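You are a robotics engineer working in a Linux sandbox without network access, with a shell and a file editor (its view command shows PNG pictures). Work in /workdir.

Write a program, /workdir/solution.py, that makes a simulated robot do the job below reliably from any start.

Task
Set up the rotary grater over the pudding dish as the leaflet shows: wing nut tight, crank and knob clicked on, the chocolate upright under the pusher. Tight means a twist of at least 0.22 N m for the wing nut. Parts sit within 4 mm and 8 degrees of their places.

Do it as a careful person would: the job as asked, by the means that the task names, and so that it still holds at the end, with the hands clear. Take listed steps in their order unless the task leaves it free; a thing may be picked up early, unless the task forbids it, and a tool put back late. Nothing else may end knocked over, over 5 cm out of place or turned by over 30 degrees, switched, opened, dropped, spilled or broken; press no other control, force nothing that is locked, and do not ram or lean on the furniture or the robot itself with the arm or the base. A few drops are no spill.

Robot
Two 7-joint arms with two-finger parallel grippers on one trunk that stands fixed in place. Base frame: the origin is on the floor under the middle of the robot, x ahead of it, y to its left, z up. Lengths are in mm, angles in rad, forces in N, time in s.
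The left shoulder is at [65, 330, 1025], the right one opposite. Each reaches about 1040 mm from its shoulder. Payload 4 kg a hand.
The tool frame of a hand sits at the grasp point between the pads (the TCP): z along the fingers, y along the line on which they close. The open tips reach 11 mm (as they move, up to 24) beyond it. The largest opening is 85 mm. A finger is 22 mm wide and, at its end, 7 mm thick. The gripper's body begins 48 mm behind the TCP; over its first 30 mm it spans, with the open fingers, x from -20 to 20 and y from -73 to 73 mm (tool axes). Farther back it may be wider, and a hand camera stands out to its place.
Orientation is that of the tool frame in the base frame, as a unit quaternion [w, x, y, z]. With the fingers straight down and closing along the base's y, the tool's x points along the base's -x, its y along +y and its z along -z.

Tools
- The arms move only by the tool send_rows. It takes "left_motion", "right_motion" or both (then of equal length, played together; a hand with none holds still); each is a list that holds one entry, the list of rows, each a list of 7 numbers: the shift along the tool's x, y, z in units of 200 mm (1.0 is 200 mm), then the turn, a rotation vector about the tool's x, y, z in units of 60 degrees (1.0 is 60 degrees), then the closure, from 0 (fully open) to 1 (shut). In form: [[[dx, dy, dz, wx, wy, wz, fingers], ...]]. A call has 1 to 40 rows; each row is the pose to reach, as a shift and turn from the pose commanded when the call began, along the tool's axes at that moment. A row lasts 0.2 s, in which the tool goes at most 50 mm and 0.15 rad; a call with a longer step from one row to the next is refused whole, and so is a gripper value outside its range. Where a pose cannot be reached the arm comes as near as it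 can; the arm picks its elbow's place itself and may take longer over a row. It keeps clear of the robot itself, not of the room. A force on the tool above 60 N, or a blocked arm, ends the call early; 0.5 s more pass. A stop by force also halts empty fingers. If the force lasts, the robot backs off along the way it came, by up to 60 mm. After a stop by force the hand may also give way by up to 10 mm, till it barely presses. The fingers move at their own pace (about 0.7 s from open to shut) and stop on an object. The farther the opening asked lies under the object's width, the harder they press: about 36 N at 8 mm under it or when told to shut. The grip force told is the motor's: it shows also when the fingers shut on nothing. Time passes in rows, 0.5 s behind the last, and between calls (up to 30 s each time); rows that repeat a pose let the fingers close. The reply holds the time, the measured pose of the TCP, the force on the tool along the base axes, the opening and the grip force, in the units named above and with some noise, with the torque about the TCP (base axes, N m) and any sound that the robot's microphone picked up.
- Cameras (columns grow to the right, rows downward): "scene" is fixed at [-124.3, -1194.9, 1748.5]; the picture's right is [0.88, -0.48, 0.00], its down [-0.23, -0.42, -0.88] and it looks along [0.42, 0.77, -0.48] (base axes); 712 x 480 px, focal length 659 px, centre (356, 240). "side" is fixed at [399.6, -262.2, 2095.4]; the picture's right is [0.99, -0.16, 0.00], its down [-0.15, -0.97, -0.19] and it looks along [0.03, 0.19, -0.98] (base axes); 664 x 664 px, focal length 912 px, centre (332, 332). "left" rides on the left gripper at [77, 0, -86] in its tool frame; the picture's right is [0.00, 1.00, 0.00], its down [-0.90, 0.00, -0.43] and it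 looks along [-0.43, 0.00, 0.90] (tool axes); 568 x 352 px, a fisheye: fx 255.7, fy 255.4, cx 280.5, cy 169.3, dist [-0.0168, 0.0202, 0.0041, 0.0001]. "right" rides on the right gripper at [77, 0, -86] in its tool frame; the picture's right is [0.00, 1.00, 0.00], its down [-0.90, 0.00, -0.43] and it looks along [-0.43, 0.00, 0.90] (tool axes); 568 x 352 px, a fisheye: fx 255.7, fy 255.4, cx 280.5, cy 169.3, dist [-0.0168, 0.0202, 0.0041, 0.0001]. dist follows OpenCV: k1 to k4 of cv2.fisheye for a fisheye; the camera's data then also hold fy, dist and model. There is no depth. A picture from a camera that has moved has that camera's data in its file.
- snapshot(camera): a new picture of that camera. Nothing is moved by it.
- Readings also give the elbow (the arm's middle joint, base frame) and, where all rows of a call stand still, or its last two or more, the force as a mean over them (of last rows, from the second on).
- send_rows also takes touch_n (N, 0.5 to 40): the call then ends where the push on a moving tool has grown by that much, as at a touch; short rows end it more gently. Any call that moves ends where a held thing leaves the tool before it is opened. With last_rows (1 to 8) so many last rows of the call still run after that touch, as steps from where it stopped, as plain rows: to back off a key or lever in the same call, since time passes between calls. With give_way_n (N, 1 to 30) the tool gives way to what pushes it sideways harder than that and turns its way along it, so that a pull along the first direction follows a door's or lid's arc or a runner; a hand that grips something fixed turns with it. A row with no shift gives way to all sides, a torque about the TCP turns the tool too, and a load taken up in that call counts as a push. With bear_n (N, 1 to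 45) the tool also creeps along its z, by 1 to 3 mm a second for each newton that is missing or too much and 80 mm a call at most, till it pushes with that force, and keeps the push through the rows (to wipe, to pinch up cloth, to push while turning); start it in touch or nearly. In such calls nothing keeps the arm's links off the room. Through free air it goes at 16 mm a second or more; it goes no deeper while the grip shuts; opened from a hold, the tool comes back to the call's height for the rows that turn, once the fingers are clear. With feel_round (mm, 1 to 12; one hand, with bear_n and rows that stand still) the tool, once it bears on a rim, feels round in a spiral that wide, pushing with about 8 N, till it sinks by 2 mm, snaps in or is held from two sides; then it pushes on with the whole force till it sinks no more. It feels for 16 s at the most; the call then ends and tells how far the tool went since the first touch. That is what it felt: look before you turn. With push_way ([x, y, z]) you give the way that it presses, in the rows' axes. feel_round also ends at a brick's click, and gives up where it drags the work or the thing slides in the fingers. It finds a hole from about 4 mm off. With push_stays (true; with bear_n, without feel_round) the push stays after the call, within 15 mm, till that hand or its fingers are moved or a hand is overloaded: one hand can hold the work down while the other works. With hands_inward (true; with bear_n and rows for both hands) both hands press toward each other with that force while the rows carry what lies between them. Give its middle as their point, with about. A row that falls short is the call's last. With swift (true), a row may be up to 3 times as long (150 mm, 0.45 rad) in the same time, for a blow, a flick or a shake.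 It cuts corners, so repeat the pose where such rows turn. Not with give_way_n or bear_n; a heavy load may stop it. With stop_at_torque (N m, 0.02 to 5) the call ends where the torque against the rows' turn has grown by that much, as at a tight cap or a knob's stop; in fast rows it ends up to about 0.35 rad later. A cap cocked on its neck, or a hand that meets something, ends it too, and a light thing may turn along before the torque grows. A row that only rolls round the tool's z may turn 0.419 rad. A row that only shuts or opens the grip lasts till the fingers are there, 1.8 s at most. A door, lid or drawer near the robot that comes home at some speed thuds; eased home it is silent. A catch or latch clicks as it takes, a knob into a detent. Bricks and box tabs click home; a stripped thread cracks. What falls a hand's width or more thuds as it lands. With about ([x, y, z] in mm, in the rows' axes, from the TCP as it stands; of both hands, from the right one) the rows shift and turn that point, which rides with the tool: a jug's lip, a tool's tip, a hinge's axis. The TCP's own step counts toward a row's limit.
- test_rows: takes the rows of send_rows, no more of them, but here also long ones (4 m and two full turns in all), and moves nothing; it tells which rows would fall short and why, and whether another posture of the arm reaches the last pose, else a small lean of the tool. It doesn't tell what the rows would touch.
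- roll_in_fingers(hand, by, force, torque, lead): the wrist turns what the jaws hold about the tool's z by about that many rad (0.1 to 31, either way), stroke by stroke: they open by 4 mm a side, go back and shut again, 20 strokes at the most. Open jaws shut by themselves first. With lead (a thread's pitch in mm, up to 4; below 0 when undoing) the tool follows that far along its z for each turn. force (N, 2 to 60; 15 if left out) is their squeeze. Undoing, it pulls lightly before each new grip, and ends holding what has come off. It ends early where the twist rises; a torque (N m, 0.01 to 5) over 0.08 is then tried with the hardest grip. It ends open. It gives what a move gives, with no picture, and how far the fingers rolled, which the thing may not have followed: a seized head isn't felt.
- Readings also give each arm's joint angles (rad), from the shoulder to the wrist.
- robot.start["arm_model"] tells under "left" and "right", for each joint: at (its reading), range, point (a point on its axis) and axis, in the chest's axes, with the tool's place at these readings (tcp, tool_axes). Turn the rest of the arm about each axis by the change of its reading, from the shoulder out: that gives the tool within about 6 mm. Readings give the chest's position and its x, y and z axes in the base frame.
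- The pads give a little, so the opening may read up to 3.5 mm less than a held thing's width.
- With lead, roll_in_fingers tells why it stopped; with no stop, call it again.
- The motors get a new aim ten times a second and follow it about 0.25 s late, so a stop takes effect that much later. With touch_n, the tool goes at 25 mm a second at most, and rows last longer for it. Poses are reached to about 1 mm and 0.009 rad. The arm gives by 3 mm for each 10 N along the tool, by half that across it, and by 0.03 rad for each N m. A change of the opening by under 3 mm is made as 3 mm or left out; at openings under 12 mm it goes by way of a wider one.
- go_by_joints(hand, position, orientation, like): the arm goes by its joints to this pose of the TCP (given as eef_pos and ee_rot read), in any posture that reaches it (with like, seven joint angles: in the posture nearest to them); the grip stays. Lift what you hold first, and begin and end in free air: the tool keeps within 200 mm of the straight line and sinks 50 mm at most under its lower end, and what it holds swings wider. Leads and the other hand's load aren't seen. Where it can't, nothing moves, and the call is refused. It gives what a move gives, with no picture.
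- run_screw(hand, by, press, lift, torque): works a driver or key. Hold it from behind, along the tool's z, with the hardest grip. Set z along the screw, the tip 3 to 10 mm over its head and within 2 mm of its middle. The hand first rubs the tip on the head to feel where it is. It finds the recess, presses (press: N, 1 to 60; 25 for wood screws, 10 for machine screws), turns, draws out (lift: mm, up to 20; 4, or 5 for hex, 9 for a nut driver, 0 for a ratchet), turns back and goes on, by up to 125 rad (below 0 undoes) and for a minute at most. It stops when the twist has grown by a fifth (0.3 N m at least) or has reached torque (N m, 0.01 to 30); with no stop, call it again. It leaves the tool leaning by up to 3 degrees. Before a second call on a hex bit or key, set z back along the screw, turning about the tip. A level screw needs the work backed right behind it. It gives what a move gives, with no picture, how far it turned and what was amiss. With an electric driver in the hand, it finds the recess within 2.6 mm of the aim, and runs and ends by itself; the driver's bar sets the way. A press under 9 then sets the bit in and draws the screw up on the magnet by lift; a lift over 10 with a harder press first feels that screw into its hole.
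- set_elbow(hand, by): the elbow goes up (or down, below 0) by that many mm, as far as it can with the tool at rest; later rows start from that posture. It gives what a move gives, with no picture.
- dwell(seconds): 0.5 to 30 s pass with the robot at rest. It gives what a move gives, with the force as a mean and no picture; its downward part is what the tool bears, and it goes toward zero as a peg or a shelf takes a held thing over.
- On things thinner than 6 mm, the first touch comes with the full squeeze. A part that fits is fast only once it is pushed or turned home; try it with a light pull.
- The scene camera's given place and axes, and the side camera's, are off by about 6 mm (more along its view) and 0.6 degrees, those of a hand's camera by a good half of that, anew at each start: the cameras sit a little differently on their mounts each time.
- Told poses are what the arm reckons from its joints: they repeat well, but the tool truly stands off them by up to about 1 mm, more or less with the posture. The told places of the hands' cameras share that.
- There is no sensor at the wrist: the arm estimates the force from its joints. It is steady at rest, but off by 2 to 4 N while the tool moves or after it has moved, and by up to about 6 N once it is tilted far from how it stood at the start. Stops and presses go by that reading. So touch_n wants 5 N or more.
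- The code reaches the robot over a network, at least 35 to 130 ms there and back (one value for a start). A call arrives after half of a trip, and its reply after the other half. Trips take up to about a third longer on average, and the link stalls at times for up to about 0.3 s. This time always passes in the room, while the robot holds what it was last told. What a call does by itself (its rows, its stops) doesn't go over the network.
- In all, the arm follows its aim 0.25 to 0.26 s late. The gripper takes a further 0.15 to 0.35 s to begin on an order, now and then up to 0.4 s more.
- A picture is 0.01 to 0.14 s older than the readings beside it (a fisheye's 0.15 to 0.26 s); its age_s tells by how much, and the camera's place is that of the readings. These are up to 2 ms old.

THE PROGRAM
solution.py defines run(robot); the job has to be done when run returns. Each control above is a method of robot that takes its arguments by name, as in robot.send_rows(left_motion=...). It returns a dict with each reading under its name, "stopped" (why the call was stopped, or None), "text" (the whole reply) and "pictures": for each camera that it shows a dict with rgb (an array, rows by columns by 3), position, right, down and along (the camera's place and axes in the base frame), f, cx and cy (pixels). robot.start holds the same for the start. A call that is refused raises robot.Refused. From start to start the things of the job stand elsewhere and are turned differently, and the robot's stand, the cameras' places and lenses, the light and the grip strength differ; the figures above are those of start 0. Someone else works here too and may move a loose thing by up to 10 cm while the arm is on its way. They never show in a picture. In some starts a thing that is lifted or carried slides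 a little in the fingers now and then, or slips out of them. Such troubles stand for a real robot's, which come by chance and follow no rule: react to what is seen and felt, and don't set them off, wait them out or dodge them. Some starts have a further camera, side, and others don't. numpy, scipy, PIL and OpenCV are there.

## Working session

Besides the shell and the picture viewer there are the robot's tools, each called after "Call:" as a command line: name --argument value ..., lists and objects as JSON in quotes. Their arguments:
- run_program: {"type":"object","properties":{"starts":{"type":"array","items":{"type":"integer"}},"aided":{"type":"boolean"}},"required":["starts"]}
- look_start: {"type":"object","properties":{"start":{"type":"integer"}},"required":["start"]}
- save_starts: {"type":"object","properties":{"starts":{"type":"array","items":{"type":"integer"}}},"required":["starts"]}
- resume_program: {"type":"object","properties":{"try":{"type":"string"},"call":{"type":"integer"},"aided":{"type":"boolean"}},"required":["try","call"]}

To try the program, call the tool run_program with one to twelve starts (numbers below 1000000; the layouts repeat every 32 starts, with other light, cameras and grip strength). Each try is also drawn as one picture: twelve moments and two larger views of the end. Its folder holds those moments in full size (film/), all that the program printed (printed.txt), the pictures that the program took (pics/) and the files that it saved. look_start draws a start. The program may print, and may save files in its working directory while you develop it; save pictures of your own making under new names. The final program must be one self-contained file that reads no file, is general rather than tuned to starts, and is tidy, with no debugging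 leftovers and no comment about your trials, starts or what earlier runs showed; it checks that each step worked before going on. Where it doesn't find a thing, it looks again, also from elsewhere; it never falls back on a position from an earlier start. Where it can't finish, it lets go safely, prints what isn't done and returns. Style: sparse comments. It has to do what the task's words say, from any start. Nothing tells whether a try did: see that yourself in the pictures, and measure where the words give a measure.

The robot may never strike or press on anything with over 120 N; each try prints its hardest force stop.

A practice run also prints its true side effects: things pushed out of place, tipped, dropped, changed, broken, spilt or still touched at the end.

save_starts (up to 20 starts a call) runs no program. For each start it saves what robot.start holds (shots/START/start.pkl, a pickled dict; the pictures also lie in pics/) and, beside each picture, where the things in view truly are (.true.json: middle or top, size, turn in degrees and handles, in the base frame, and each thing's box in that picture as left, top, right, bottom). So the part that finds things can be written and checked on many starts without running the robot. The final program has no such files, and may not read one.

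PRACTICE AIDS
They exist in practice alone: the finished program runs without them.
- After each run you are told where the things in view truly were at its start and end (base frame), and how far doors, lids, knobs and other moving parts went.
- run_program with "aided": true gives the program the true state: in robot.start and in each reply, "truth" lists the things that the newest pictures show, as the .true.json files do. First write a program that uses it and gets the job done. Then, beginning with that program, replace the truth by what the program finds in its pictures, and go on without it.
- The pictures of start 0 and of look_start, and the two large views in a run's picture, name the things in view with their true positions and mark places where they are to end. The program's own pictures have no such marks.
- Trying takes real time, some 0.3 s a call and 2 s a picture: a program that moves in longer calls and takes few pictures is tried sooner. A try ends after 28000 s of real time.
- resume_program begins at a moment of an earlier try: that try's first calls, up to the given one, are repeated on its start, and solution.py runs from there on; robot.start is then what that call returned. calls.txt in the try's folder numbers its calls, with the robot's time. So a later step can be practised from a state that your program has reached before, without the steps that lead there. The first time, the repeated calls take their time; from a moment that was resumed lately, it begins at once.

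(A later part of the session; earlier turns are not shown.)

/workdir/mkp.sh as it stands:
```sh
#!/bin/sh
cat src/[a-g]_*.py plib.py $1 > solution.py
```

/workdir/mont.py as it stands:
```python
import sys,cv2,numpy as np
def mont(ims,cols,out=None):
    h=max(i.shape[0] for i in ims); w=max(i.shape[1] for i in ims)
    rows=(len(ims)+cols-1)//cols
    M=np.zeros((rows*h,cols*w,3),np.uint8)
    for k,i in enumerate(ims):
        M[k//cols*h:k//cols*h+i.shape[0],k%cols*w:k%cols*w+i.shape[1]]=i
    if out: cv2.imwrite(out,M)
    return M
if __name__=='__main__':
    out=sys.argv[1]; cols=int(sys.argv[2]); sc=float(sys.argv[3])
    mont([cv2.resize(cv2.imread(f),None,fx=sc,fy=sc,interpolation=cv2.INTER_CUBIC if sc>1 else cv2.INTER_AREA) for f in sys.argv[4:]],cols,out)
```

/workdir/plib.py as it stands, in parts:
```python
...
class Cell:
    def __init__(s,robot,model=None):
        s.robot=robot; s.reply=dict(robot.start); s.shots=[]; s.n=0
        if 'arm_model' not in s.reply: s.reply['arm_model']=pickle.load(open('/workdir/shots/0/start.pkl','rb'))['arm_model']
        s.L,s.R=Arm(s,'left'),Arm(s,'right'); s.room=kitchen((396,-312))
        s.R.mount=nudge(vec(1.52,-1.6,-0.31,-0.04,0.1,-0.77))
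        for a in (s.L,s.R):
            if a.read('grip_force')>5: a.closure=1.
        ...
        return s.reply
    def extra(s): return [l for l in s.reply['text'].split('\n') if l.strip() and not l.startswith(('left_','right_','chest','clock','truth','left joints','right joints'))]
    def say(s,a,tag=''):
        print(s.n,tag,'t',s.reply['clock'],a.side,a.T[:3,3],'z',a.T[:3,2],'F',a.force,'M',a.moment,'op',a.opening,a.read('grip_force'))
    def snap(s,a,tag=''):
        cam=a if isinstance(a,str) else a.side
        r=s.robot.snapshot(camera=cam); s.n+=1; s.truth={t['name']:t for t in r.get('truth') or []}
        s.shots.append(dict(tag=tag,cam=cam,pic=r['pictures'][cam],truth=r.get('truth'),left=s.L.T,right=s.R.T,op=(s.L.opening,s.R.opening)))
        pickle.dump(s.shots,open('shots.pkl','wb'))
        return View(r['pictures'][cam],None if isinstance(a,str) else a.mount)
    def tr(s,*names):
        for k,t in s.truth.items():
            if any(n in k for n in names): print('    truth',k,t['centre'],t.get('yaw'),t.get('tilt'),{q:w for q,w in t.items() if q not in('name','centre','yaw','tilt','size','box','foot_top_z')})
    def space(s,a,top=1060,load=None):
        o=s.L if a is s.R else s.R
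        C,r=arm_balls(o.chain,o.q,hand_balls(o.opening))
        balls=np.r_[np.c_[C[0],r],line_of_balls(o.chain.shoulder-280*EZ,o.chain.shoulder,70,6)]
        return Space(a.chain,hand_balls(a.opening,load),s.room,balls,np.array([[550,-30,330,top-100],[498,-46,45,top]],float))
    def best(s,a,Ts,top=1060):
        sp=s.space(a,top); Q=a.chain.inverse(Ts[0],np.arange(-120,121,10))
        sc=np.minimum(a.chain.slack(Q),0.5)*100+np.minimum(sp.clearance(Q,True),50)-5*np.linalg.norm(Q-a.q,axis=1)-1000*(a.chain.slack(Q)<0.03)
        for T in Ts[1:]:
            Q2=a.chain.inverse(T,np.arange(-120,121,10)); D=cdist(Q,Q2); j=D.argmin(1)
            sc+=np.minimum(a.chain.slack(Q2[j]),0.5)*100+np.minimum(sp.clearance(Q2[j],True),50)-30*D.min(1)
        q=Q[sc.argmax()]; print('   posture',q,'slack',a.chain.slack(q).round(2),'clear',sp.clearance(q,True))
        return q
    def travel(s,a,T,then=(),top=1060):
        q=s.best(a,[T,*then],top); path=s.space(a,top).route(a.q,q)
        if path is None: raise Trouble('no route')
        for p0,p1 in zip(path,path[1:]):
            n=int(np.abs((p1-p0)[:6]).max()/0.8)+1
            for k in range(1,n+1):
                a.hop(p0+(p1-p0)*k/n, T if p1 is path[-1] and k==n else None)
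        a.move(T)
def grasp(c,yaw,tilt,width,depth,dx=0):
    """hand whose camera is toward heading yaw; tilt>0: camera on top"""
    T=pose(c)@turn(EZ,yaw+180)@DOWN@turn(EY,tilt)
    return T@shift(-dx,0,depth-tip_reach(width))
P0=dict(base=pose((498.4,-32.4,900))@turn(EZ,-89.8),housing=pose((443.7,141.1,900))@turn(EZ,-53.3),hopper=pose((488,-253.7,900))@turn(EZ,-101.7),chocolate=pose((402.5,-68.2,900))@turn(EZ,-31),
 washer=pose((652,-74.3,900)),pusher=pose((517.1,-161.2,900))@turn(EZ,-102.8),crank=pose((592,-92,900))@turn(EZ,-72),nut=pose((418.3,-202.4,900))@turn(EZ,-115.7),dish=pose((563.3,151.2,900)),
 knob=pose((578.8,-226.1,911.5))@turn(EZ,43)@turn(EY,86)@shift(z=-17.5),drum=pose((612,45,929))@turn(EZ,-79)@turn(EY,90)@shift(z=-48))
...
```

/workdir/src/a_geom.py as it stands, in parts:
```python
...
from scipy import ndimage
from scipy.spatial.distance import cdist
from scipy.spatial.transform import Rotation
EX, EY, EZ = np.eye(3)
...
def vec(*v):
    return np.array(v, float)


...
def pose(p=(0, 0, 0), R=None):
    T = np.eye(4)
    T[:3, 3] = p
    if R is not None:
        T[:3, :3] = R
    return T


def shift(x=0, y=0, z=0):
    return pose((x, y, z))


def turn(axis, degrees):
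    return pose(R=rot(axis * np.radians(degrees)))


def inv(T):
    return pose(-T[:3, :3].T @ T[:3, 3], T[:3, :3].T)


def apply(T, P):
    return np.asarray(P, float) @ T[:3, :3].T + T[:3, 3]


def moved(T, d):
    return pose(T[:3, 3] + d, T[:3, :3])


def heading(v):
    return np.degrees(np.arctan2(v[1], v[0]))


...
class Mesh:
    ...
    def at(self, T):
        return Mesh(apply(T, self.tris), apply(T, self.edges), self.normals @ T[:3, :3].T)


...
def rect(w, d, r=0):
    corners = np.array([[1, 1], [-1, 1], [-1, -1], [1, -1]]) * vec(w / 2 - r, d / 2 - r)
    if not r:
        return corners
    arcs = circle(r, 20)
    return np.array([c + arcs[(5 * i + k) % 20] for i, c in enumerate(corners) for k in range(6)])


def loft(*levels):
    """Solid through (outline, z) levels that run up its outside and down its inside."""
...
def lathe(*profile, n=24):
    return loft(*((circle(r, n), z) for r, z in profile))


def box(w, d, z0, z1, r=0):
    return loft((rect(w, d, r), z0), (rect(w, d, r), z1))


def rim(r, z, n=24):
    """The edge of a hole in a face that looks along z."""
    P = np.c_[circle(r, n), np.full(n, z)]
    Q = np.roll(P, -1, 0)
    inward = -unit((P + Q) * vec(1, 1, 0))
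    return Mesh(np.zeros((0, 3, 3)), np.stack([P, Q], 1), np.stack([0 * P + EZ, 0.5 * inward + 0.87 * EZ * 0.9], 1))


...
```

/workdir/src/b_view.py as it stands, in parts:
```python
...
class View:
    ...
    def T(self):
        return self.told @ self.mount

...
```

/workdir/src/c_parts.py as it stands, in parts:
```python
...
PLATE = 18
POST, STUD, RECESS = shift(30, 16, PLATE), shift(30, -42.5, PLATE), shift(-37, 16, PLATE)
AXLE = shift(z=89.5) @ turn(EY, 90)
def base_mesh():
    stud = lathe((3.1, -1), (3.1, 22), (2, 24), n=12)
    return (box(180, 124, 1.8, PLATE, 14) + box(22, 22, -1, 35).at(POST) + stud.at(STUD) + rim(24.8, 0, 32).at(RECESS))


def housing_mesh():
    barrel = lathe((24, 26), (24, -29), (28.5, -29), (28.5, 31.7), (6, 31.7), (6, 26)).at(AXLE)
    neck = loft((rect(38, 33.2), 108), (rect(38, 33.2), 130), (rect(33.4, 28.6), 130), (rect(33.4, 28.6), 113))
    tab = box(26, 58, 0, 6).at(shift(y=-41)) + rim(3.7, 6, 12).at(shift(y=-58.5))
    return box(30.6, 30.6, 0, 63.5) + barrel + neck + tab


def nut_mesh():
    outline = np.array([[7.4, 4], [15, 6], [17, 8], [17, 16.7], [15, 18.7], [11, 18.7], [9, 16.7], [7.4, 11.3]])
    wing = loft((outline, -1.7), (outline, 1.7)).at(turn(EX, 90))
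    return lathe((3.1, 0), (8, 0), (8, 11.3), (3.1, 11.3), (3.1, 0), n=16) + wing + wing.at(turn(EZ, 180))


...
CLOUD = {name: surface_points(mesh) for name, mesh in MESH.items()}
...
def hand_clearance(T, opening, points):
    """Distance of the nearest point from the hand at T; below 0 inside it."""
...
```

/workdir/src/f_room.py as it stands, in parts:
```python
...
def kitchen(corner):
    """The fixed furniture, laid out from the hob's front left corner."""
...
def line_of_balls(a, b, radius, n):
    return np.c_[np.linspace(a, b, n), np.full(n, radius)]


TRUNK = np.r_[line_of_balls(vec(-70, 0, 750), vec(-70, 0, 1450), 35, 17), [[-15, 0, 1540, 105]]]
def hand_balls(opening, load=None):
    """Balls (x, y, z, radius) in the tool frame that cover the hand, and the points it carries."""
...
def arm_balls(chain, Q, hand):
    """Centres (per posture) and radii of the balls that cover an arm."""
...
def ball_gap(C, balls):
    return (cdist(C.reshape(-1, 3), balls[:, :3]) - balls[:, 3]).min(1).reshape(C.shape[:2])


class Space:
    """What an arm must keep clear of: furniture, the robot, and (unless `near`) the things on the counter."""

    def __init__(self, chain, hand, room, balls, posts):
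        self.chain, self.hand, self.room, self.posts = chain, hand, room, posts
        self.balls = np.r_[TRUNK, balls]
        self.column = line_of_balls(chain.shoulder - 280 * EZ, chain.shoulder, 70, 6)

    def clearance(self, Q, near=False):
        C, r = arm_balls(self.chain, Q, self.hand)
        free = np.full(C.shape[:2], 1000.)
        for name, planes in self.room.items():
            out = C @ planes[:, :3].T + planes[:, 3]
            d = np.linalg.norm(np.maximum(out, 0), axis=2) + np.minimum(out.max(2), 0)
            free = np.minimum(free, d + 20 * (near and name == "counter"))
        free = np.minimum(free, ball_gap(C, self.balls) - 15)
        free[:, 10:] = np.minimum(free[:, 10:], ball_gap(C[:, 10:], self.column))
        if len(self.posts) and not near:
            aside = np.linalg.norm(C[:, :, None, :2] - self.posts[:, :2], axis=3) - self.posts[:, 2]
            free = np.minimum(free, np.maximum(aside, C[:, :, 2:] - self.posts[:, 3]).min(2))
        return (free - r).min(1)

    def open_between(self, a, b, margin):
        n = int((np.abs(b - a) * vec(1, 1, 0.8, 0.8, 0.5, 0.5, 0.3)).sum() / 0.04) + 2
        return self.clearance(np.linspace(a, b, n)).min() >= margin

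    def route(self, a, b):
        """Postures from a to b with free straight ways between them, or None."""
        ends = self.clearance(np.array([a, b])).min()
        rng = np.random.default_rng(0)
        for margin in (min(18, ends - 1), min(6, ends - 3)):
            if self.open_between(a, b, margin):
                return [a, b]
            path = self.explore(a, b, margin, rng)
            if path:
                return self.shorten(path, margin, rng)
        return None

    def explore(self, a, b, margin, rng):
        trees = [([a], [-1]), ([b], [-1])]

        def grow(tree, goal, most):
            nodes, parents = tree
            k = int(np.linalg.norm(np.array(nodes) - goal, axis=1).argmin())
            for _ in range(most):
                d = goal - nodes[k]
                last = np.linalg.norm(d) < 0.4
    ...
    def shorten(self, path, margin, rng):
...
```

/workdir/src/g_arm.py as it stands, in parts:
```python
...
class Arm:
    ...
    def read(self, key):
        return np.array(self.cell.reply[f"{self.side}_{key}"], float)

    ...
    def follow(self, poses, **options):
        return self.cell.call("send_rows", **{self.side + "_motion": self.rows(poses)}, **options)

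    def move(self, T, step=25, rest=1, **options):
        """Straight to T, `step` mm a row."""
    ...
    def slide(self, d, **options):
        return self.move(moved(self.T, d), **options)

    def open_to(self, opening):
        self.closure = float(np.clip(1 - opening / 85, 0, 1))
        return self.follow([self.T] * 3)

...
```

```bash
cd /workdir; head -40 runs/012_start0/printed.txt | cut -c1-250; sed -n 104,130p runs/012_start0/calls.txt
```

```text
1 down0 t 158.8 right [449.9 -62.6 971.4] z [ 0.5  -0.01 -0.86] F [-0.3  2.   1.4] M [-0.05  0.05 -0.02] op 20.8 36.0
2 down1 t 160.0 right [450.2 -62.6 967.7] z [ 0.5  -0.01 -0.86] F [-0.8 -0.3  1.3] M [ 0.2  -0.08  0.03] op 20.8 35.1
3 down2 t 161.2 right [449.9 -62.  965.4] z [ 0.5  -0.01 -0.86] F [-0.4  0.7  3.6] M [ 0.05 -0.15  0.  ] op 20.8 35.9
4 down3 t 162.4 right [450.3 -62.5 962.1] z [ 0.5  -0.01 -0.86] F [-0.9  2.7  4.5] M [-0.25  0.08 -0.05] op 20.8 35.9
5 down4 t 163.6 right [450.4 -62.5 959. ] z [ 0.5  -0.01 -0.86] F [-0.6  0.6  3.5] M [-0.06  0.11  0.04] op 20.8 35.6
6 down5 t 164.8 right [450.3 -62.7 956. ] z [ 0.5  -0.01 -0.86] F [-1.4  0.4  2. ] M [-0.16  0.04  0.1 ] op 20.8 35.4
7 down6 t 166.0 right [450.3 -62.7 952.8] z [ 0.5  -0.01 -0.86] F [0.7 2.  0.9] M [ 0.02 -0.06  0.12] op 20.8 35.5
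8 down7 t 167.2 right [450.3 -62.6 952.3] z [ 0.5  -0.01 -0.86] F [-1.5 -0.5  6. ] M [ 0.08 -0.01  0.18] op 20.8 35.8
  ! 9 send_rows stopped in row 3 (right hand): the force on the tool changed by as much as was asked; the commanded pose now lies on the row's line, as far along as the tool got ["stopped in row 3 (right hand): the force on the tool changed by as muc
9 down8 t 168.4 right [450.3 -62.6 952.3] z [ 0.51 -0.01 -0.86] F [-1.3 -0.1  2.6] M [0.07 0.04 0.18] op 20.8 35.5
    truth grater base [499.0, -32.0, 927.0] -90.0 0 {}
    truth thick washer [456.0, -63.0, 929.0] 145.0 0 {}
    truth thick washer [456.0, -63.0, 929.0] 145.0 0 {}
   posture [-0.96  0.16 -0.99  2.08 -0.47  0.78  1.42] slack 0.45 clear [92.96]
  ! 18 go_by_joints stopped (right hand): the force on the tool passed its limit at 74 N (the readings are from after the stop); the commanded pose is now the measured one ['stops so far: 1, the hardest at 74 N', 'stopped (right hand): the force on t
  ! 19 send_rows None ['stops so far: 1, the hardest at 74 N']
  ! 20 send_rows None ['stops so far: 1, the hardest at 74 N']
  ! 22 send_rows None ['stops so far: 1, the hardest at 74 N']
  ! 23 send_rows None ['stops so far: 1, the hardest at 74 N']
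23 at t 188.0 right [ 415.8 -208.3  928.2] z [ 0.21  0.45 -0.87] F [0.9 2.6 4.1] M [-0.42  0.4   0.05] op 35.3 0.0
  ! 25 send_rows None ['stops so far: 1, the hardest at 74 N']
25 grip t 189.9 right [ 415.8 -208.3  928.3] z [ 0.21  0.45 -0.87] F [0.9 2.5 4.1] M [-0.42  0.41  0.06] op 15.8 35.7
  ! 27 send_rows None ['stops so far: 1, the hardest at 74 N']
27 lift t 191.8 right [ 416.  -208.3  998.4] z [ 0.21  0.45 -0.87] F [-1.6  0.9  0.5] M [-0.08 -0.2  -0.21] op 15.8 35.9
    truth wing nut [419.0, -202.0, 979.0] -116.0 0 {}
   posture [ 0.58  0.09  0.    1.96 -0.04  0.57  0.06] slack 0.57 clear [124.01]
  ! 29 go_by_joints None ['stops so far: 1, the hardest at 74 N']
  ! 30 go_by_joints None ['stops so far: 1, the hardest at 74 N']
  ! 31 send_rows None ['stops so far: 1, the hardest at 74 N']
  ! 33 send_rows None ['stops so far: 1, the hardest at 74 N']
  ! 34 send_rows None ['stops so far: 1, the hardest at 74 N']
35 hover2 t 201.8 right [450.9 -66.  974.8] z [ 0.4   0.29 -0.87] F [-0.4  0.2  2.1] M [0.01 0.02 0.  ] op 15.8 35.8
    truth wing nut [457.0, -62.0, 956.0] -145.0 0 {}
  ! 36 send_rows None ['stops so far: 1, the hardest at 74 N']
36 down0 t 202.9 right [451.3 -65.9 973.6] z [ 0.4   0.29 -0.87] F [0.3 0.6 1. ] M [0.05 0.1  0.02] op 15.8 36.0
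  ! 37 send_rows None ['stops so far: 1, the hardest at 74 N']
37 down1 t 203.9 right [451.5 -65.7 971.1] z [ 0.4   0.29 -0.87] F [0.2 1.  2.5] M [-0.15  0.16  0.14] op 15.8 35.5
  ! 38 send_rows None ['stops so far: 1, the hardest at 74 N']
38 down2 t 204.9 right [451.6 -65.8 970.3] z [ 0.4   0.29 -0.87] F [-1.   0.8  2.8] M [-0.15  0.03  0.14] op 15.8 36.0
  ! 39 send_rows None ['stops so far: 1, the hardest at 74 N']
104 157.6 s snapshot
105 158.8 s send_rows
106 160.0 s send_rows
107 161.2 s send_rows
108 162.4 s send_rows
109 163.6 s send_rows
110 164.8 s send_rows
111 166.0 s send_rows
112 167.2 s send_rows
113 168.4 s send_rows
114 168.4 s snapshot
115 170.1 s send_rows
116 171.4 s send_rows
117 171.6 s snapshot
118 172.9 s go_by_joints
119 175.5 s go_by_joints
120 177.9 s go_by_joints
121 180.4 s go_by_joints
122 181.6 s go_by_joints
123 183.5 s send_rows
124 184.7 s send_rows
125 185.0 s snapshot
126 186.4 s send_rows
127 188.0 s send_rows
128 188.1 s snapshot
129 189.9 s send_rows
130 190.0 s snapshot
```

```bash
cd /workdir; python - <<'E'
s=open('src/f_room.py').read()
a=s.index('class Space:'); b=s.index('    def explore(')
s=s[:a]+'''class Space:
    """What an arm must keep clear of: furniture, the robot (balls) and the things on the counter (points)."""

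    def __init__(self, chain, hand, room, balls, points):
        self.chain, self.hand, self.room = chain, hand, room
        self.balls, self.things = np.r_[TRUNK, balls], cKDTree(points)
        self.column = line_of_balls(chain.shoulder - 280 * EZ, chain.shoulder, 70, 6)

    def clearance(self, Q, count=None):
        """Free room round each posture; of the first `count` balls alone if given."""
        C, r = arm_balls(self.chain, Q, self.hand)
        C, r = C[:, :count], r[:count]
        free = np.minimum(self.things.query(C, distance_upper_bound=110)[0], ball_gap(C, self.balls) - 15)
        free[:, 10:] = np.minimum(free[:, 10:], ball_gap(C[:, 10:], self.column))
        for planes in self.room.values():
            out = C @ planes[:, :3].T + planes[:, 3]
            free = np.minimum(free, np.linalg.norm(np.maximum(out, 0), axis=2) + np.minimum(out.max(2), 0))
        return np.minimum((free - r).min(1), 50)

    def open_between(self, a, b, margin):
        Q = np.linspace(a, b, int((np.abs(b - a) * vec(1, 1, 0.8, 0.8, 0.5, 0.5, 0.3)).sum() / 0.04) + 2)
        return (self.clearance(Q) >= margin(Q)).all()

    def route(self, a, b):
        """Postures from a to b with free straight ways between them, or None."""
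        ends, rng = self.clearance(np.array([a, b])), np.random.default_rng(0)
        for wanted in (20, 8):
            def margin(Q):
                return np.minimum(wanted, (ends - 2.5 + 25 * cdist(Q, [a, b]) ** 2).min(1))

            path = [a, b] if self.open_between(a, b, margin) else self.explore(a, b, margin, rng)
            if path:
                return self.shorten(path, margin, rng)
        return None

'''+s[b:]
open('src/f_room.py','w').write(s)
s=open('src/a_geom.py').read()
s=s.replace("from scipy.spatial.distance","from scipy.spatial import cKDTree\nfrom scipy.spatial.distance")
open('src/a_geom.py','w').write(s)
s=open('src/c_parts.py').read()
a=s.index('def housing_mesh'); b=s.index('def nut_mesh')
s=s[:a]+'''def housing_mesh():
    barrel = lathe((24, 27), (24, -28), (28, -28), (28, 32.7), (6.1, 32.7), (6.1, 27), n=32).at(AXLE)
    outer, inner = rect(42.2, 37.2), rect(33.8, 28.8)
    neck = loft((outer, 108), (outer, 126), (rect(39.8, 34.8), 130), (inner, 130), (inner, 113))
    tab = box(27, 60, 0, 6.6).at(shift(y=-41.7)) + rim(3.7, 6.6, 12).at(shift(y=-58.2))
    return box(32, 32, 0, 63.5) + barrel + neck + tab


'''+s[b:]
s=s.replace("shift(30, 16, PLATE), shift(30, -42.5, PLATE), shift(-37, 16, PLATE)","shift(29.7, 16, PLATE), shift(29.7, -42.2, PLATE), shift(-37.2, 15.3, PLATE)").replace("z=89.5","z=89.7").replace("(3.1, -1), (3.1, 22), (2, 24)","(2.9, -1), (2.9, 22.6), (2, 24.6)")
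open('src/c_parts.py','w').write(s)
s=open('plib.py').read()
s=s.replace("np.array([[550,-30,330,top-100],[498,-46,45,top]],float))","np.concatenate([apply(T,CLOUD[n]) for n,T in s.at.items() if n not in (s.L.holds,s.R.holds)]))")
s=s.replace("hand_balls(a.opening,load)","hand_balls(a.opening,apply(a.held,CLOUD[a.holds]) if a.holds else None)").replace("clearance(Q,True)","clearance(Q,14)").replace("clearance(Q2[j],True)","clearance(Q2[j],14)").replace("clearance(q,True)","clearance(q)")
s=s.replace("s.room=kitchen((396,-312))","s.room=kitchen((396,-312)); s.at=dict(P0)")
s=s.replace("'left joints','right joints'","'left joints','right joints','stops so far'")
s=s.replace("if path is None: raise","print('   route',len(path or ()),s.space(a).clearance(a.q))\n        if path is None: raise")
open('plib.py','w').write(s)
E
cat > p3.py <<'E'
def run(robot):
    c=Cell(robot); R,L=c.R,c.L
    B=P0['base']; c.at.update(housing=B@POST,washer=B@STUD@shift(z=6.6))
    R.slide(-R.T[:3,2]*60)
    N=P0['nut']
    G=grasp(apply(N,(0,0,1.5)),-115.7+180,30,16,-2,-7.5)
    c.travel(R,moved(G,EZ*70),[G]); R.open_to(35); c.snap(R,'npre'); R.move(moved(G,EZ*15)); R.move(G,step=5); c.say(R,'at'); c.snap(R,'nat'); R.open_to(0); c.say(R,'grip'); c.snap(R,'ngrip')
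    held=inv(R.T)@N; R.holds,R.held='nut',held
    R.slide(EZ*70,step=15); c.say(R,'lift'); c.snap(R,'nlift'); c.tr('nut')
    goal=B@STUD@shift(z=24.6)@turn(EZ,89.8+180+35)@inv(held)
    c.travel(R,moved(goal,EZ*60),[goal]); c.snap(R,'nhover')
    R.move(moved(goal,EZ*4),step=10); R.move(moved(goal,EZ*4),rest=2); v=c.snap(R,'nhover2'); c.say(R,'hover2'); c.tr('nut')
    for k in range(9):
        R.slide(-EZ*1.5,step=3); c.say(R,f'down{k}')
        if R.force[2]>6: break
    c.snap(R,'ndown'); c.tr('nut','base')
E
./mkp.sh p3.py
```

```text
(no output)
```

Call:
resume_program --try "012_start0" --call 116 --aided true

```text
start 0: the program ran to its end; ended at 207 s after 30 calls; force stops 0; side effects: gr nut is still touched; picture: runs/013_start0/film.png
truly, at the start (base frame, mm): grater base middle [499.0, -32.0, 927.0], turned -90.0 degrees; grater housing middle [428.0, 128.0, 965.0], turned -53.0 degrees; thick washer middle [652.0, -74.0, 904.0], turned -180.0 degrees; pudding dish middle [564.0, 151.0, 918.0], turned -103.0 degrees; grater drum middle [612.0, 45.0, 929.0], turned -87.0 degrees; grater hopper middle [489.0, -254.0, 920.0], turned -102.0 degrees; chocolate chunk middle [403.0, -68.0, 915.0], turned -31.0 degrees; grater pusher middle [517.0, -161.0, 928.0], turned -103.0 degrees; wing nut middle [419.0, -202.0, 909.0], turned -116.0 degrees; grater crank middle [600.0, -114.0, 915.0], turned -72.0 degrees; crank knob middle [579.0, -226.0, 912.0], turned -137.0 degrees; drum rest middle [612.0, 48.0, 906.0], turned -79.0 degrees; fridge door middle [311.0, 531.0, 1262.0], turned to 0.0 degrees (shut 0.0, open 112.0)
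truly, at the end (base frame, mm): grater base middle [499.0, -32.0, 927.0], turned -90.0 degrees; grater housing middle [493.0, -64.0, 983.0], turned -90.0 degrees; thick washer middle [456.0, -62.0, 929.0], turned 145.0 degrees; pudding dish middle [564.0, 151.0, 918.0], turned -103.0 degrees; grater drum middle [612.0, 45.0, 929.0], turned -87.0 degrees; grater hopper middle [489.0, -254.0, 920.0], turned -102.0 degrees; chocolate chunk middle [403.0, -68.0, 915.0], turned -31.0 degrees; grater pusher middle [517.0, -161.0, 928.0], turned -103.0 degrees; wing nut middle [457.0, -62.0, 948.0], turned -145.0 degrees; grater crank middle [600.0, -114.0, 915.0], turned -72.0 degrees; crank knob middle [579.0, -226.0, 912.0], turned -137.0 degrees; drum rest middle [612.0, 48.0, 906.0], turned -79.0 degrees; top left drawer unit drawer middle [578.0, -42.0, 780.0], slid to 0.0 (shut 0.0, open 470.0); fridge door middle [311.0, 531.0, 1262.0], turned to 0.0 degrees (shut 0.0, open 112.0); grater leaflet middle [795.0, -52.0, 1033.0], turned -91.0 degrees; second left drawer unit drawer middle [578.0, -42.0, 636.0], slid to 0.0 (shut 0.0, open 470.0)
truly, parts that move: fridge door turns from 0 (shut) to 112 (open) degrees: 0 at the start, 0 to 0 on the way, 0 at the end; top left drawer unit drawer slides from 0 (shut) to 470 (open) mm: 0 at the start, 0 to 0 on the way, 0 at the end; second left drawer unit drawer slides from 0 (shut) to 470 (open) mm: 0 at the start, 0 to 0 on the way, 0 at the end; oven mode dial turns from 0 (shut) to 270 (open) degrees: 0 at the start, 0 to 0 on the way, 0 at the end
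   posture [-0.96  0.16 -0.99  2.08 -0.47  0.78  1.42] slack 0.45 clear [46.85]
   route 4 [50.]
11 at t 188.7 right [ 415.1 -208.1  928.9] z [ 0.21  0.45 -0.87] F [-0.4  2.6  5.4] M [-0.53  0.08  0.07] op 35.3 0.1
13 grip t 190.5 right [ 415.4 -208.4  929. ] z [ 0.21  0.45 -0.87] F [-0.8  2.9  5.4] M [-0.55  0.03  0.02] op 15.8 36.0
15 lift t 192.4 right [ 414.9 -208.7  998.6] z [ 0.21  0.45 -0.87] F [ 0.8  2.3 -0.1] M [-0.12 -0.04  0.08] op 15.8 35.7
    truth wing nut [418.0, -203.0, 979.0] -116.0 0 {}
   posture [-1.54 -0.27 -1.83  1.93 -0.62  0.7   0.64] slack 0.6 clear [4.95]
   route 2 [42.82]
23 hover2 t 200.8 right [450.7 -66.  975.9] z [ 0.41  0.29 -0.87] F [-0.3  1.9  1.7] M [-0.08 -0.03 -0.07] op 15.8 36.0
    truth wing nut [456.0, -62.0, 957.0] -145.0 1 {}
24 down0 t 201.9 right [450.9 -65.6 974.3] z [ 0.41  0.29 -0.87] F [-0.5  0.   1.3] M [ 0.28 -0.12 -0.02] op 15.8 35.6
25 down1 t 202.9 right [450.8 -65.4 972.8] z [ 0.41  0.29 -0.87] F [0.1 0.2 1.2] M [ 0.2   0.01 -0.07] op 15.8 36.2
26 down2 t 203.9 right [451.  -65.  971.6] z [ 0.41  0.29 -0.87] F [0.3 1.3 0.6] M [-0.02 -0.01 -0.03] op 15.8 35.5
27 down3 t 204.9 right [451.1 -65.5 970.2] z [ 0.41  0.29 -0.87] F [0.4 2.  2. ] M [-0.28 -0.02 -0.05] op 15.8 36.1
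28 down4 t 205.9 right [451.2 -65.8 967.8] z [ 0.41  0.29 -0.87] F [-0.6 -0.1  2.8] M [-0.19 -0.07  0.05] op 15.8 35.8
29 down5 t 206.9 right [451.2 -65.8 967.8] z [ 0.41  0.28 -0.87] F [-3.3 -2.   6.7] M [-0.24 -0.04  0.04] op 15.8 35.8
    truth grater base [499.0, -32.0, 927.0] -90.0 0 {}
    truth wing nut [457.0, -62.0, 948.0] -145.0 0 {}
```

```bash
cd /workdir; cat > p4.py <<'E'
def run(robot):
    c=Cell(robot); R,L=c.R,c.L
    B=P0['base']; c.at.update(housing=B@POST,washer=B@STUD@shift(z=6.6))
    axis=vec(456.4,-62.2,940)
    def swing(deg,dz=0,**kw):
        T0=R.T; n=int(abs(deg)/7)+1
        return R.follow([moved(pose(axis)@turn(EZ,deg*k/n)@pose(-axis)@T0,EZ*dz*k/n) for k in range(1,n+1)],**kw)
    def head(): return heading(R.T[:3,2])
    swing(-45-head(),stop_at_torque=0.3); c.say(R,'first'); c.snap(R,'s'); c.tr('nut','base')
    for k in range(26):
        R.open_to(48); swing(90); R.open_to(0); op=R.opening; m0=R.moment
        r=swing(-45-head(),dz=-0.25,stop_at_torque=0.3); c.say(R,f'stroke{k} {op} {m0} {head():.0f}'); c.snap(R,'s'); c.tr('nut','base')
        if r['stopped']: break
E
./mkp.sh p4.py
```

```text
(no output)
```

Call:
resume_program --try "013_start0" --call 145 --aided true

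```text
start 0: the program ran to its end; ended at 242 s after 17 calls; force stops 0; side effects: gr nut is still touched; picture: runs/014_start0/film.png
truly, at the start (base frame, mm): grater base middle [499.0, -32.0, 927.0], turned -90.0 degrees; grater housing middle [428.0, 128.0, 965.0], turned -53.0 degrees; thick washer middle [652.0, -74.0, 904.0], turned -180.0 degrees; pudding dish middle [564.0, 151.0, 918.0], turned -103.0 degrees; grater drum middle [612.0, 45.0, 929.0], turned -87.0 degrees; grater hopper middle [489.0, -254.0, 920.0], turned -102.0 degrees; chocolate chunk middle [403.0, -68.0, 915.0], turned -31.0 degrees; grater pusher middle [517.0, -161.0, 928.0], turned -103.0 degrees; wing nut middle [419.0, -202.0, 909.0], turned -116.0 degrees; grater crank middle [600.0, -114.0, 915.0], turned -72.0 degrees; crank knob middle [579.0, -226.0, 912.0], turned -137.0 degrees; drum rest middle [612.0, 48.0, 906.0], turned -79.0 degrees; fridge door middle [311.0, 531.0, 1262.0], turned to 0.0 degrees (shut 0.0, open 112.0)
truly, at the end (base frame, mm): grater base middle [499.0, -32.0, 927.0], turned -90.0 degrees; grater housing middle [493.0, -64.0, 983.0], turned -90.0 degrees; thick washer middle [456.0, -62.0, 929.0], turned 145.0 degrees; pudding dish middle [564.0, 151.0, 918.0], turned -103.0 degrees; grater drum middle [612.0, 45.0, 929.0], turned -87.0 degrees; grater hopper middle [489.0, -254.0, 920.0], turned -102.0 degrees; chocolate chunk middle [403.0, -68.0, 915.0], turned -31.0 degrees; grater pusher middle [517.0, -161.0, 928.0], turned -103.0 degrees; wing nut middle [457.0, -62.0, 947.0], turned -86.0 degrees; grater crank middle [600.0, -114.0, 915.0], turned -72.0 degrees; crank knob middle [579.0, -226.0,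 912.0], turned -137.0 degrees; drum rest middle [612.0, 48.0, 906.0], turned -79.0 degrees; top left drawer unit drawer middle [578.0, -42.0, 780.0], slid to 0.0 (shut 0.0, open 470.0); fridge door middle [311.0, 531.0, 1262.0], turned to 0.0 degrees (shut 0.0, open 112.0); grater leaflet middle [795.0, -52.0, 1033.0], turned -91.0 degrees; second left drawer unit drawer middle [578.0, -42.0, 636.0], slid to 0.0 (shut 0.0, open 470.0)
truly, parts that move: fridge door turns from 0 (shut) to 112 (open) degrees: 0 at the start, 0 to 0 on the way, 0 at the end; top left drawer unit drawer slides from 0 (shut) to 470 (open) mm: 0 at the start, 0 to 0 on the way, 0 at the end; second left drawer unit drawer slides from 0 (shut) to 470 (open) mm: 0 at the start, 0 to 0 on the way, 0 at the end; oven mode dial turns from 0 (shut) to 270 (open) degrees: 0 at the start, 0 to 0 on the way, 0 at the end
1 first t 212.1 right [451.9 -57.5 967.7] z [ 0.36 -0.34 -0.87] F [-1.6  0.7  4.2] M [-0.14 -0.13  0.04] op 15.8 35.6
    truth grater base [499.0, -32.0, 927.0] -90.0 0 {}
    truth wing nut [457.0, -62.0, 948.0] 136.0 0 {}
6 stroke0 34.0 [-0.28  0.01  0.03] -45 t 222.1 right [451.6 -56.9 967. ] z [ 0.35 -0.35 -0.87] F [ 0.7 -2.5  2.5] M [-0.17 -0.37  0.19] op 34.0 35.8
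    truth grater base [499.0, -32.0, 927.0] -90.0 0 {}
    truth wing nut [457.0, -62.0, 948.0] 45.0 0 {}
11 stroke1 15.8 [ 0.07 -0.38  0.01] -46 t 231.9 right [451.1 -56.7 966.8] z [ 0.35 -0.35 -0.87] F [-1.4  2.6  1. ] M [ 0.2  -0.29  0.17] op 15.8 36.1
    truth grater base [499.0, -32.0, 927.0] -90.0 0 {}
    truth wing nut [457.0, -62.0, 948.0] -45.0 0 {}
  ! 16 send_rows stopped in row 7 (right hand): the torque grew by the amount asked; the commanded pose is now the measured one ['stopped in row 7 (right hand): the torque grew by the amount asked; the commanded pose is now the measured one']
16 stroke2 34.0 [-0.13 -0.01 -0.12] 5 t 241.4 right [449.6 -62.9 966.4] z [ 0.49  0.04 -0.87] F [-0.1  0.1  2.2] M [-0.03  0.09  0.03] op 34.0 35.7
    truth grater base [499.0, -32.0, 927.0] -90.0 0 {}
    truth wing nut [457.0, -62.0, 947.0] -86.0 0 {}
```

```bash
cd /workdir; cut -c1-230 runs/014_start0/printed.txt | head -90
```

```text
1 first t 212.1 right [451.9 -57.5 967.7] z [ 0.36 -0.34 -0.87] F [-1.6  0.7  4.2] M [-0.14 -0.13  0.04] op 15.8 35.6
    truth grater base [499.0, -32.0, 927.0] -90.0 0 {}
    truth wing nut [457.0, -62.0, 948.0] 136.0 0 {}
6 stroke0 34.0 [-0.28  0.01  0.03] -45 t 222.1 right [451.6 -56.9 967. ] z [ 0.35 -0.35 -0.87] F [ 0.7 -2.5  2.5] M [-0.17 -0.37  0.19] op 34.0 35.8
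    truth grater base [499.0, -32.0, 927.0] -90.0 0 {}
    truth wing nut [457.0, -62.0, 948.0] 45.0 0 {}
11 stroke1 15.8 [ 0.07 -0.38  0.01] -46 t 231.9 right [451.1 -56.7 966.8] z [ 0.35 -0.35 -0.87] F [-1.4  2.6  1. ] M [ 0.2  -0.29  0.17] op 15.8 36.1
    truth grater base [499.0, -32.0, 927.0] -90.0 0 {}
    truth wing nut [457.0, -62.0, 948.0] -45.0 0 {}
  ! 16 send_rows stopped in row 7 (right hand): the torque grew by the amount asked; the commanded pose is now the measured one ['stopped in row 7 (right hand): the torque grew by the amount asked; the commanded pose is now the me
16 stroke2 34.0 [-0.13 -0.01 -0.12] 5 t 241.4 right [449.6 -62.9 966.4] z [ 0.49  0.04 -0.87] F [-0.1  0.1  2.2] M [-0.03  0.09  0.03] op 34.0 35.7
    truth grater base [499.0, -32.0, 927.0] -90.0 0 {}
    truth wing nut [457.0, -62.0, 947.0] -86.0 0 {}
```

```bash
cd /workdir; sed -i "s/stop_at_torque=0.3/stop_at_torque=0.8/g; s/if r\['stopped'\]: break/if r['stopped'] or abs(c.truth['grater base']['yaw']+90)>1: break/" p4.py; ./mkp.sh p4.py
```

```text
(no output)
```

Call:
resume_program --try "014_start0" --call 162 --aided true

```text
start 0: the program ran to its end; ended at 445 s after 102 calls; force stops 0; side effects: gr nut is still touched; picture: runs/015_start0/film.png
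truly, at the start (base frame, mm): grater base middle [499.0, -32.0, 927.0], turned -90.0 degrees; grater housing middle [428.0, 128.0, 965.0], turned -53.0 degrees; thick washer middle [652.0, -74.0, 904.0], turned -180.0 degrees; pudding dish middle [564.0, 151.0, 918.0], turned -103.0 degrees; grater drum middle [612.0, 45.0, 929.0], turned -87.0 degrees; grater hopper middle [489.0, -254.0, 920.0], turned -102.0 degrees; chocolate chunk middle [403.0, -68.0, 915.0], turned -31.0 degrees; grater pusher middle [517.0, -161.0, 928.0], turned -103.0 degrees; wing nut middle [419.0, -202.0, 909.0], turned -116.0 degrees; grater crank middle [600.0, -114.0, 915.0], turned -72.0 degrees; crank knob middle [579.0, -226.0, 912.0], turned -137.0 degrees; drum rest middle [612.0, 48.0, 906.0], turned -79.0 degrees; fridge door middle [311.0, 531.0, 1262.0], turned to 0.0 degrees (shut 0.0, open 112.0)
truly, at the end (base frame, mm): grater base middle [499.0, -32.0, 927.0], turned -90.0 degrees; grater housing middle [492.0, -64.0, 983.0], turned -90.0 degrees; thick washer middle [456.0, -62.0, 929.0], turned 145.0 degrees; pudding dish middle [564.0, 151.0, 918.0], turned -103.0 degrees; grater drum middle [612.0, 45.0, 929.0], turned -87.0 degrees; grater hopper middle [489.0, -254.0, 920.0], turned -102.0 degrees; chocolate chunk middle [403.0, -68.0, 915.0], turned -31.0 degrees; grater pusher middle [517.0, -161.0, 928.0], turned -103.0 degrees; wing nut middle [457.0, -62.0, 943.0], turned 6.0 degrees; grater crank middle [600.0, -114.0, 915.0], turned -72.0 degrees; crank knob middle [579.0, -226.0, 912.0], turned -137.0 degrees; drum rest middle [612.0, 48.0, 906.0], turned -79.0 degrees; top left drawer unit drawer middle [578.0, -42.0, 780.0], slid to 0.0 (shut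 0.0, open 470.0); fridge door middle [311.0, 531.0, 1262.0], turned to 0.0 degrees (shut 0.0, open 112.0); grater leaflet middle [795.0, -52.0, 1033.0], turned -91.0 degrees; second left drawer unit drawer middle [578.0, -42.0, 636.0], slid to 0.0 (shut 0.0, open 470.0)
truly, parts that move: fridge door turns from 0 (shut) to 112 (open) degrees: 0 at the start, 0 to 0 on the way, 0 at the end; top left drawer unit drawer slides from 0 (shut) to 470 (open) mm: 0 at the start, 0 to 0 on the way, 0 at the end; second left drawer unit drawer slides from 0 (shut) to 470 (open) mm: 0 at the start, 0 to 0 on the way, 0 at the end
t 366.3 right [450.3 -55.4 964.5] z [ 0.35 -0.35 -0.87] F [-1.4 -2.3  3.8] M [ 0.24 -0.28  0.31] op 34.0 36.3
    truth grater base [499.0, -32.0, 927.0] -90.0 0 {}
    truth wing nut [457.0, -62.0, 944.0] -136.0 0 {}
66 stroke12 15.8 [-0.26 -0.05 -0.03] -45 t 376.4 right [450.5 -56.1 964.4] z [ 0.35 -0.35 -0.87] F [-1.  -0.6  5. ] M [ 0.13 -0.27  0.22] op 15.8 35.9
    truth grater base [499.0, -32.0, 927.0] -90.0 0 {}
    truth wing nut [457.0, -62.0, 944.0] 135.0 0 {}
71 stroke13 34.0 [ 0.03  0.16 -0.01] -45 t 386.2 right [451.1 -56.8 963.9] z [ 0.34 -0.35 -0.87] F [-1.7  2.4  1. ] M [ 0.05 -0.25  0.27] op 34.0 35.7
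    truth grater base [499.0, -32.0, 927.0] -90.0 0 {}
    truth wing nut [457.0, -62.0, 944.0] 44.0 0 {}
76 stroke14 15.8 [-0.31  0.23 -0.1 ] -45 t 397.3 right [451.6 -56.8 963.4] z [ 0.34 -0.35 -0.87] F [-3.5  1.9 -1.8] M [ 0.12 -0.34  0.35] op 15.8 35.8
    truth grater base [499.0, -32.0, 927.0] -90.0 0 {}
    truth wing nut [457.0, -62.0, 944.0] -44.0 0 {}
81 stroke15 34.0 [-0.02  0.05  0.12] -45 t 407.0 right [451.5 -57.1 963.3] z [ 0.35 -0.34 -0.87] F [-0.5  1.   0.7] M [-0.11 -0.08 -0.13] op 34.0 35.8
    truth grater base [499.0, -32.0, 927.0] -90.0 0 {}
    truth wing nut [457.0, -62.0, 943.0] -133.0 0 {}
86 stroke16 15.8 [-0.05 -0.39 -0.16] -44 t 416.9 right [451.6 -57.2 963.1] z [ 0.35 -0.34 -0.88] F [ 1.5 -3.4  3.1] M [ 0.08 -0.01  0.09] op 15.8 35.7
    truth grater base [499.0, -32.0, 927.0] -90.0 0 {}
    truth wing nut [457.0, -62.0, 943.0] 140.0 0 {}
91 stroke17 34.0 [-0.11  0.14  0.  ] -45 t 427.1 right [450.8 -56.3 963.1] z [ 0.34 -0.34 -0.88] F [-0.1 -3.5  3.5] M [ 0.22 -0.43  0.27] op 34.0 36.1
    truth grater base [499.0, -32.0, 927.0] -90.0 0 {}
    truth wing nut [457.0, -62.0, 943.0] 49.0 0 {}
96 stroke18 15.8 [0.08 0.31 0.26] -45 t 437.0 right [449.7 -55.3 962.6] z [ 0.34 -0.34 -0.88] F [-4.1 -0.9  2.8] M [ 0.47 -0.06  0.21] op 14.9 36.1
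    truth grater base [499.0, -32.0, 927.0] -90.0 0 {}
    truth wing nut [457.0, -62.0, 943.0] -27.0 0 {}
  ! 101 send_rows stopped in row 3 (right hand): the held thing left the tool; the commanded pose is now the measured one ['stopped in row 3 (right hand): the held thing left the tool; the commanded pose is now the measured one']
101 stroke19 33.3 [0.16 0.08 0.01] 27 t 444.9 right [448.6 -66.3 963. ] z [ 0.43  0.22 -0.87] F [0.8 1.  0.9] M [-0.1  -0.01 -0.02] op 14.9 11.6
    truth grater base [499.0, -32.0, 927.0] -90.0 0 {}
    truth wing nut [457.0, -62.0, 943.0] 6.0 0 {}
```

```bash
cd /workdir; grep -v "grater base \[499.0, -32.0, 927.0\] -90" runs/015_start0/printed.txt | cut -c1-200 | head -70
```

```text
1 first t 243.7 right [451.6 -57.1 966.6] z [ 0.35 -0.35 -0.87] F [-2.5  0.7  1.7] M [ 0.22 -0.44  0.23] op 34.0 36.3
    truth wing nut [457.0, -62.0, 947.0] -136.0 0 {}
6 stroke0 15.8 [ 0.19 -0.35 -0.01] -45 t 253.3 right [451.7 -57.1 967.2] z [ 0.35 -0.34 -0.87] F [-1.9  0.7  3.2] M [ 0.33 -0.4   0.27] op 15.8 35.6
    truth wing nut [457.0, -62.0, 947.0] 135.0 0 {}
11 stroke1 34.0 [-0.14  0.03  0.11] -45 t 263.2 right [451.9 -57.1 966.6] z [ 0.34 -0.34 -0.88] F [-2.9  1.2  2.4] M [-0.02 -0.32  0.19] op 34.0 35.5
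    truth wing nut [457.0, -62.0, 947.0] 44.0 0 {}
16 stroke2 15.8 [-0.08 -0.02 -0.12] -44 t 273.1 right [452.  -57.5 966.3] z [ 0.34 -0.34 -0.88] F [-1.3  1.4 -0.3] M [ 0.17 -0.42  0.28] op 15.8 35.7
    truth wing nut [457.0, -62.0, 947.0] -45.0 0 {}
21 stroke3 34.0 [0.15 0.17 0.16] -45 t 283.4 right [452.2 -57.7 966.4] z [ 0.34 -0.34 -0.88] F [-2.7 -0.7  2.9] M [ 0.16 -0.42  0.24] op 34.0 35.7
    truth wing nut [457.0, -62.0, 946.0] -136.0 0 {}
26 stroke4 15.8 [-0.24  0.06 -0.21] -45 t 293.7 right [452.3 -57.7 965.9] z [ 0.34 -0.34 -0.88] F [-0.2  1.6  2.2] M [ 0.02 -0.28  0.2 ] op 15.8 35.7
    truth wing nut [457.0, -62.0, 946.0] 134.0 0 {}
31 stroke5 34.0 [-0.23  0.38 -0.04] -45 t 303.6 right [452.5 -58.  965.9] z [ 0.34 -0.34 -0.88] F [-3.4  1.7  1.7] M [-0.19 -0.55  0.04] op 34.0 35.2
    truth wing nut [457.0, -62.0, 946.0] 43.0 0 {}
36 stroke6 15.8 [-0.19  0.05 -0.1 ] -45 t 314.0 right [452.6 -58.1 965.6] z [ 0.34 -0.35 -0.87] F [-0.7 -2.6  3.2] M [-0.02 -0.46  0.24] op 15.8 35.9
    truth wing nut [457.0, -62.0, 946.0] -46.0 0 {}
41 stroke7 34.0 [-0.16 -0.1   0.13] -45 t 324.8 right [452.2 -57.7 965. ] z [ 0.34 -0.34 -0.87] F [ 1.7 -2.8  1.3] M [ 0.03 -0.24  0.06] op 34.0 35.8
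    truth wing nut [457.0, -62.0, 945.0] -136.0 0 {}
46 stroke8 15.8 [0.06 0.13 0.  ] -45 t 335.0 right [451.9 -57.3 964.8] z [ 0.34 -0.35 -0.87] F [ 0.8 -2.   0.8] M [ 0.03 -0.47  0.36] op 15.8 35.7
    truth wing nut [457.0, -62.0, 945.0] 134.0 0 {}
51 stroke9 34.0 [0.04 0.15 0.14] -45 t 345.5 right [451.2 -56.6 965. ] z [ 0.35 -0.34 -0.87] F [ 0.7 -2.9  2.9] M [ 0.42 -0.4   0.21] op 34.0 35.8
    truth wing nut [457.0, -62.0, 945.0] 44.0 0 {}
56 stroke10 15.8 [-0.14 -0.01 -0.17] -45 t 356.3 right [450.8 -56.3 964.4] z [ 0.34 -0.35 -0.87] F [ 0.1 -1.2  2.7] M [ 0.04 -0.42  0.14] op 15.8 35.8
    truth wing nut [457.0, -62.0, 945.0] -45.0 0 {}
61 stroke11 34.0 [-0.2   0.29  0.19] -45 t 366.3 right [450.3 -55.4 964.5] z [ 0.35 -0.35 -0.87] F [-1.4 -2.3  3.8] M [ 0.24 -0.28  0.31] op 34.0 36.3
    truth wing nut [457.0, -62.0, 944.0] -136.0 0 {}
66 stroke12 15.8 [-0.26 -0.05 -0.03] -45 t 376.4 right [450.5 -56.1 964.4] z [ 0.35 -0.35 -0.87] F [-1.  -0.6  5. ] M [ 0.13 -0.27  0.22] op 15.8 35.9
    truth wing nut [457.0, -62.0, 944.0] 135.0 0 {}
71 stroke13 34.0 [ 0.03  0.16 -0.01] -45 t 386.2 right [451.1 -56.8 963.9] z [ 0.34 -0.35 -0.87] F [-1.7  2.4  1. ] M [ 0.05 -0.25  0.27] op 34.0 35.7
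    truth wing nut [457.0, -62.0, 944.0] 44.0 0 {}
76 stroke14 15.8 [-0.31  0.23 -0.1 ] -45 t 397.3 right [451.6 -56.8 963.4] z [ 0.34 -0.35 -0.87] F [-3.5  1.9 -1.8] M [ 0.12 -0.34  0.35] op 15.8 35.8
    truth wing nut [457.0, -62.0, 944.0] -44.0 0 {}
81 stroke15 34.0 [-0.02  0.05  0.12] -45 t 407.0 right [451.5 -57.1 963.3] z [ 0.35 -0.34 -0.87] F [-0.5  1.   0.7] M [-0.11 -0.08 -0.13] op 34.0 35.8
    truth wing nut [457.0, -62.0, 943.0] -133.0 0 {}
86 stroke16 15.8 [-0.05 -0.39 -0.16] -44 t 416.9 right [451.6 -57.2 963.1] z [ 0.35 -0.34 -0.88] F [ 1.5 -3.4  3.1] M [ 0.08 -0.01  0.09] op 15.8 35.7
    truth wing nut [457.0, -62.0, 943.0] 140.0 0 {}
91 stroke17 34.0 [-0.11  0.14  0.  ] -45 t 427.1 right [450.8 -56.3 963.1] z [ 0.34 -0.34 -0.88] F [-0.1 -3.5  3.5] M [ 0.22 -0.43  0.27] op 34.0 36.1
    truth wing nut [457.0, -62.0, 943.0] 49.0 0 {}
96 stroke18 15.8 [0.08 0.31 0.26] -45 t 437.0 right [449.7 -55.3 962.6] z [ 0.34 -0.34 -0.88] F [-4.1 -0.9  2.8] M [ 0.47 -0.06  0.21] op 14.9 36.1
    truth wing nut [457.0, -62.0, 943.0] -27.0 0 {}
  ! 101 send_rows stopped in row 3 (right hand): the held thing left the tool; the commanded pose is now the measured one ['stopped in row 3 (right hand): the held thing left the tool; the commanded p
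101 stroke19 33.3 [0.16 0.08 0.01] 27 t 444.9 right [448.6 -66.3 963. ] z [ 0.43  0.22 -0.87] F [0.8 1.  0.9] M [-0.1  -0.01 -0.02] op 14.9 11.6
    truth wing nut [457.0, -62.0, 943.0] 6.0 0 {}
```

```bash
cd /workdir; cat > m5.py <<'E'
exec(open('dev.py').read()); exec(open('plib.py').read())
B=turn(EZ,-90)@inv(STUD)
pts=np.r_[apply(B@POST,CLOUD['housing']),apply(B,CLOUD['base'])]
pts=pts[np.hypot(pts[:,0],pts[:,1])>5]
hs=np.arange(0,121,10); print('     ',hs)
for cam in (0,180):
  for tilt in (15,20,30,40,50,60):
    row=[]
    for h in hs:
        c=[]
        for s in (1,-1):
            G=grasp((0,0,14.5+1.5),s*h,tilt,16,-2,-7.5)
            if cam: G=G@turn(EZ,180)
            hi=pts[pts[:,2]>10]
            c.append(min(hand_clearance(G,o,hi) for o in (16,44)))
        row.append(min(c))
    print(cam,tilt,np.round(row).astype(int))
E
python m5.py
cat > p5.py <<'E'
def run(robot):
    c=Cell(robot); R,L=c.R,c.L
    axis=vec(456.4,-62.2,940)
    def swing(deg,dz=0,**kw):
        T0=R.T; n=int(abs(deg)/3)+1
        return R.follow([moved(pose(axis)@turn(EZ,deg*k/n)@pose(-axis)@T0,EZ*dz*k/n) for k in range(1,n+1)],**kw)
    def head(): return heading(R.T[:3,2])
    c.snap(R,'s'); c.tr('nut','base')
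    for k in range(8):
        swing(-4); c.say(R,f'{head():.0f}'); c.snap(R,'s'); c.tr('nut','base')
    R.open_to(48); c.say(R,f'open {head():.1f}'); c.snap(R,'s'); c.tr('nut','base')
E
./mkp.sh p5.py
```

```text
      [  0  10  20  30  40  50  60  70  80  90 100 110 120]
0 15 [  6   5   5   0  -7 -10 -14 -16 -16 -17 -17 -17 -17]
0 20 [ 12  12  11   5  -2  -9 -10 -14 -17 -17 -17 -16 -17]
0 30 [ 25  25  21  15   7   0  -7 -10 -11 -13 -16 -19 -19]
0 40 [ 25  25  23  18  15  10   3  -3  -7 -11 -11 -16 -16]
0 50 [ 25  25  25  21  17  14  12   5  -1  -6 -10 -11 -16]
0 60 [ 25  25  25  24  20  16  14  12   6   0  -5 -11 -12]
180 15 [ 10   8   7   0  -7 -10 -14 -16 -16 -17 -17 -17 -17]
180 20 [ 20  18  12   5  -2  -9 -10 -14 -17 -17 -17 -16 -17]
180 30 [ 25  25  21  15   7   0  -7 -10 -11 -13 -16 -19 -19]
180 40 [ 25  25  23  18  15  10   3  -3  -7 -11 -11 -16 -16]
180 50 [ 25  25  25  21  17  14  12   5  -1  -6 -10 -11 -16]
180 60 [ 25  25  25  24  20  16  14  12   6   0  -5 -11 -12]
```

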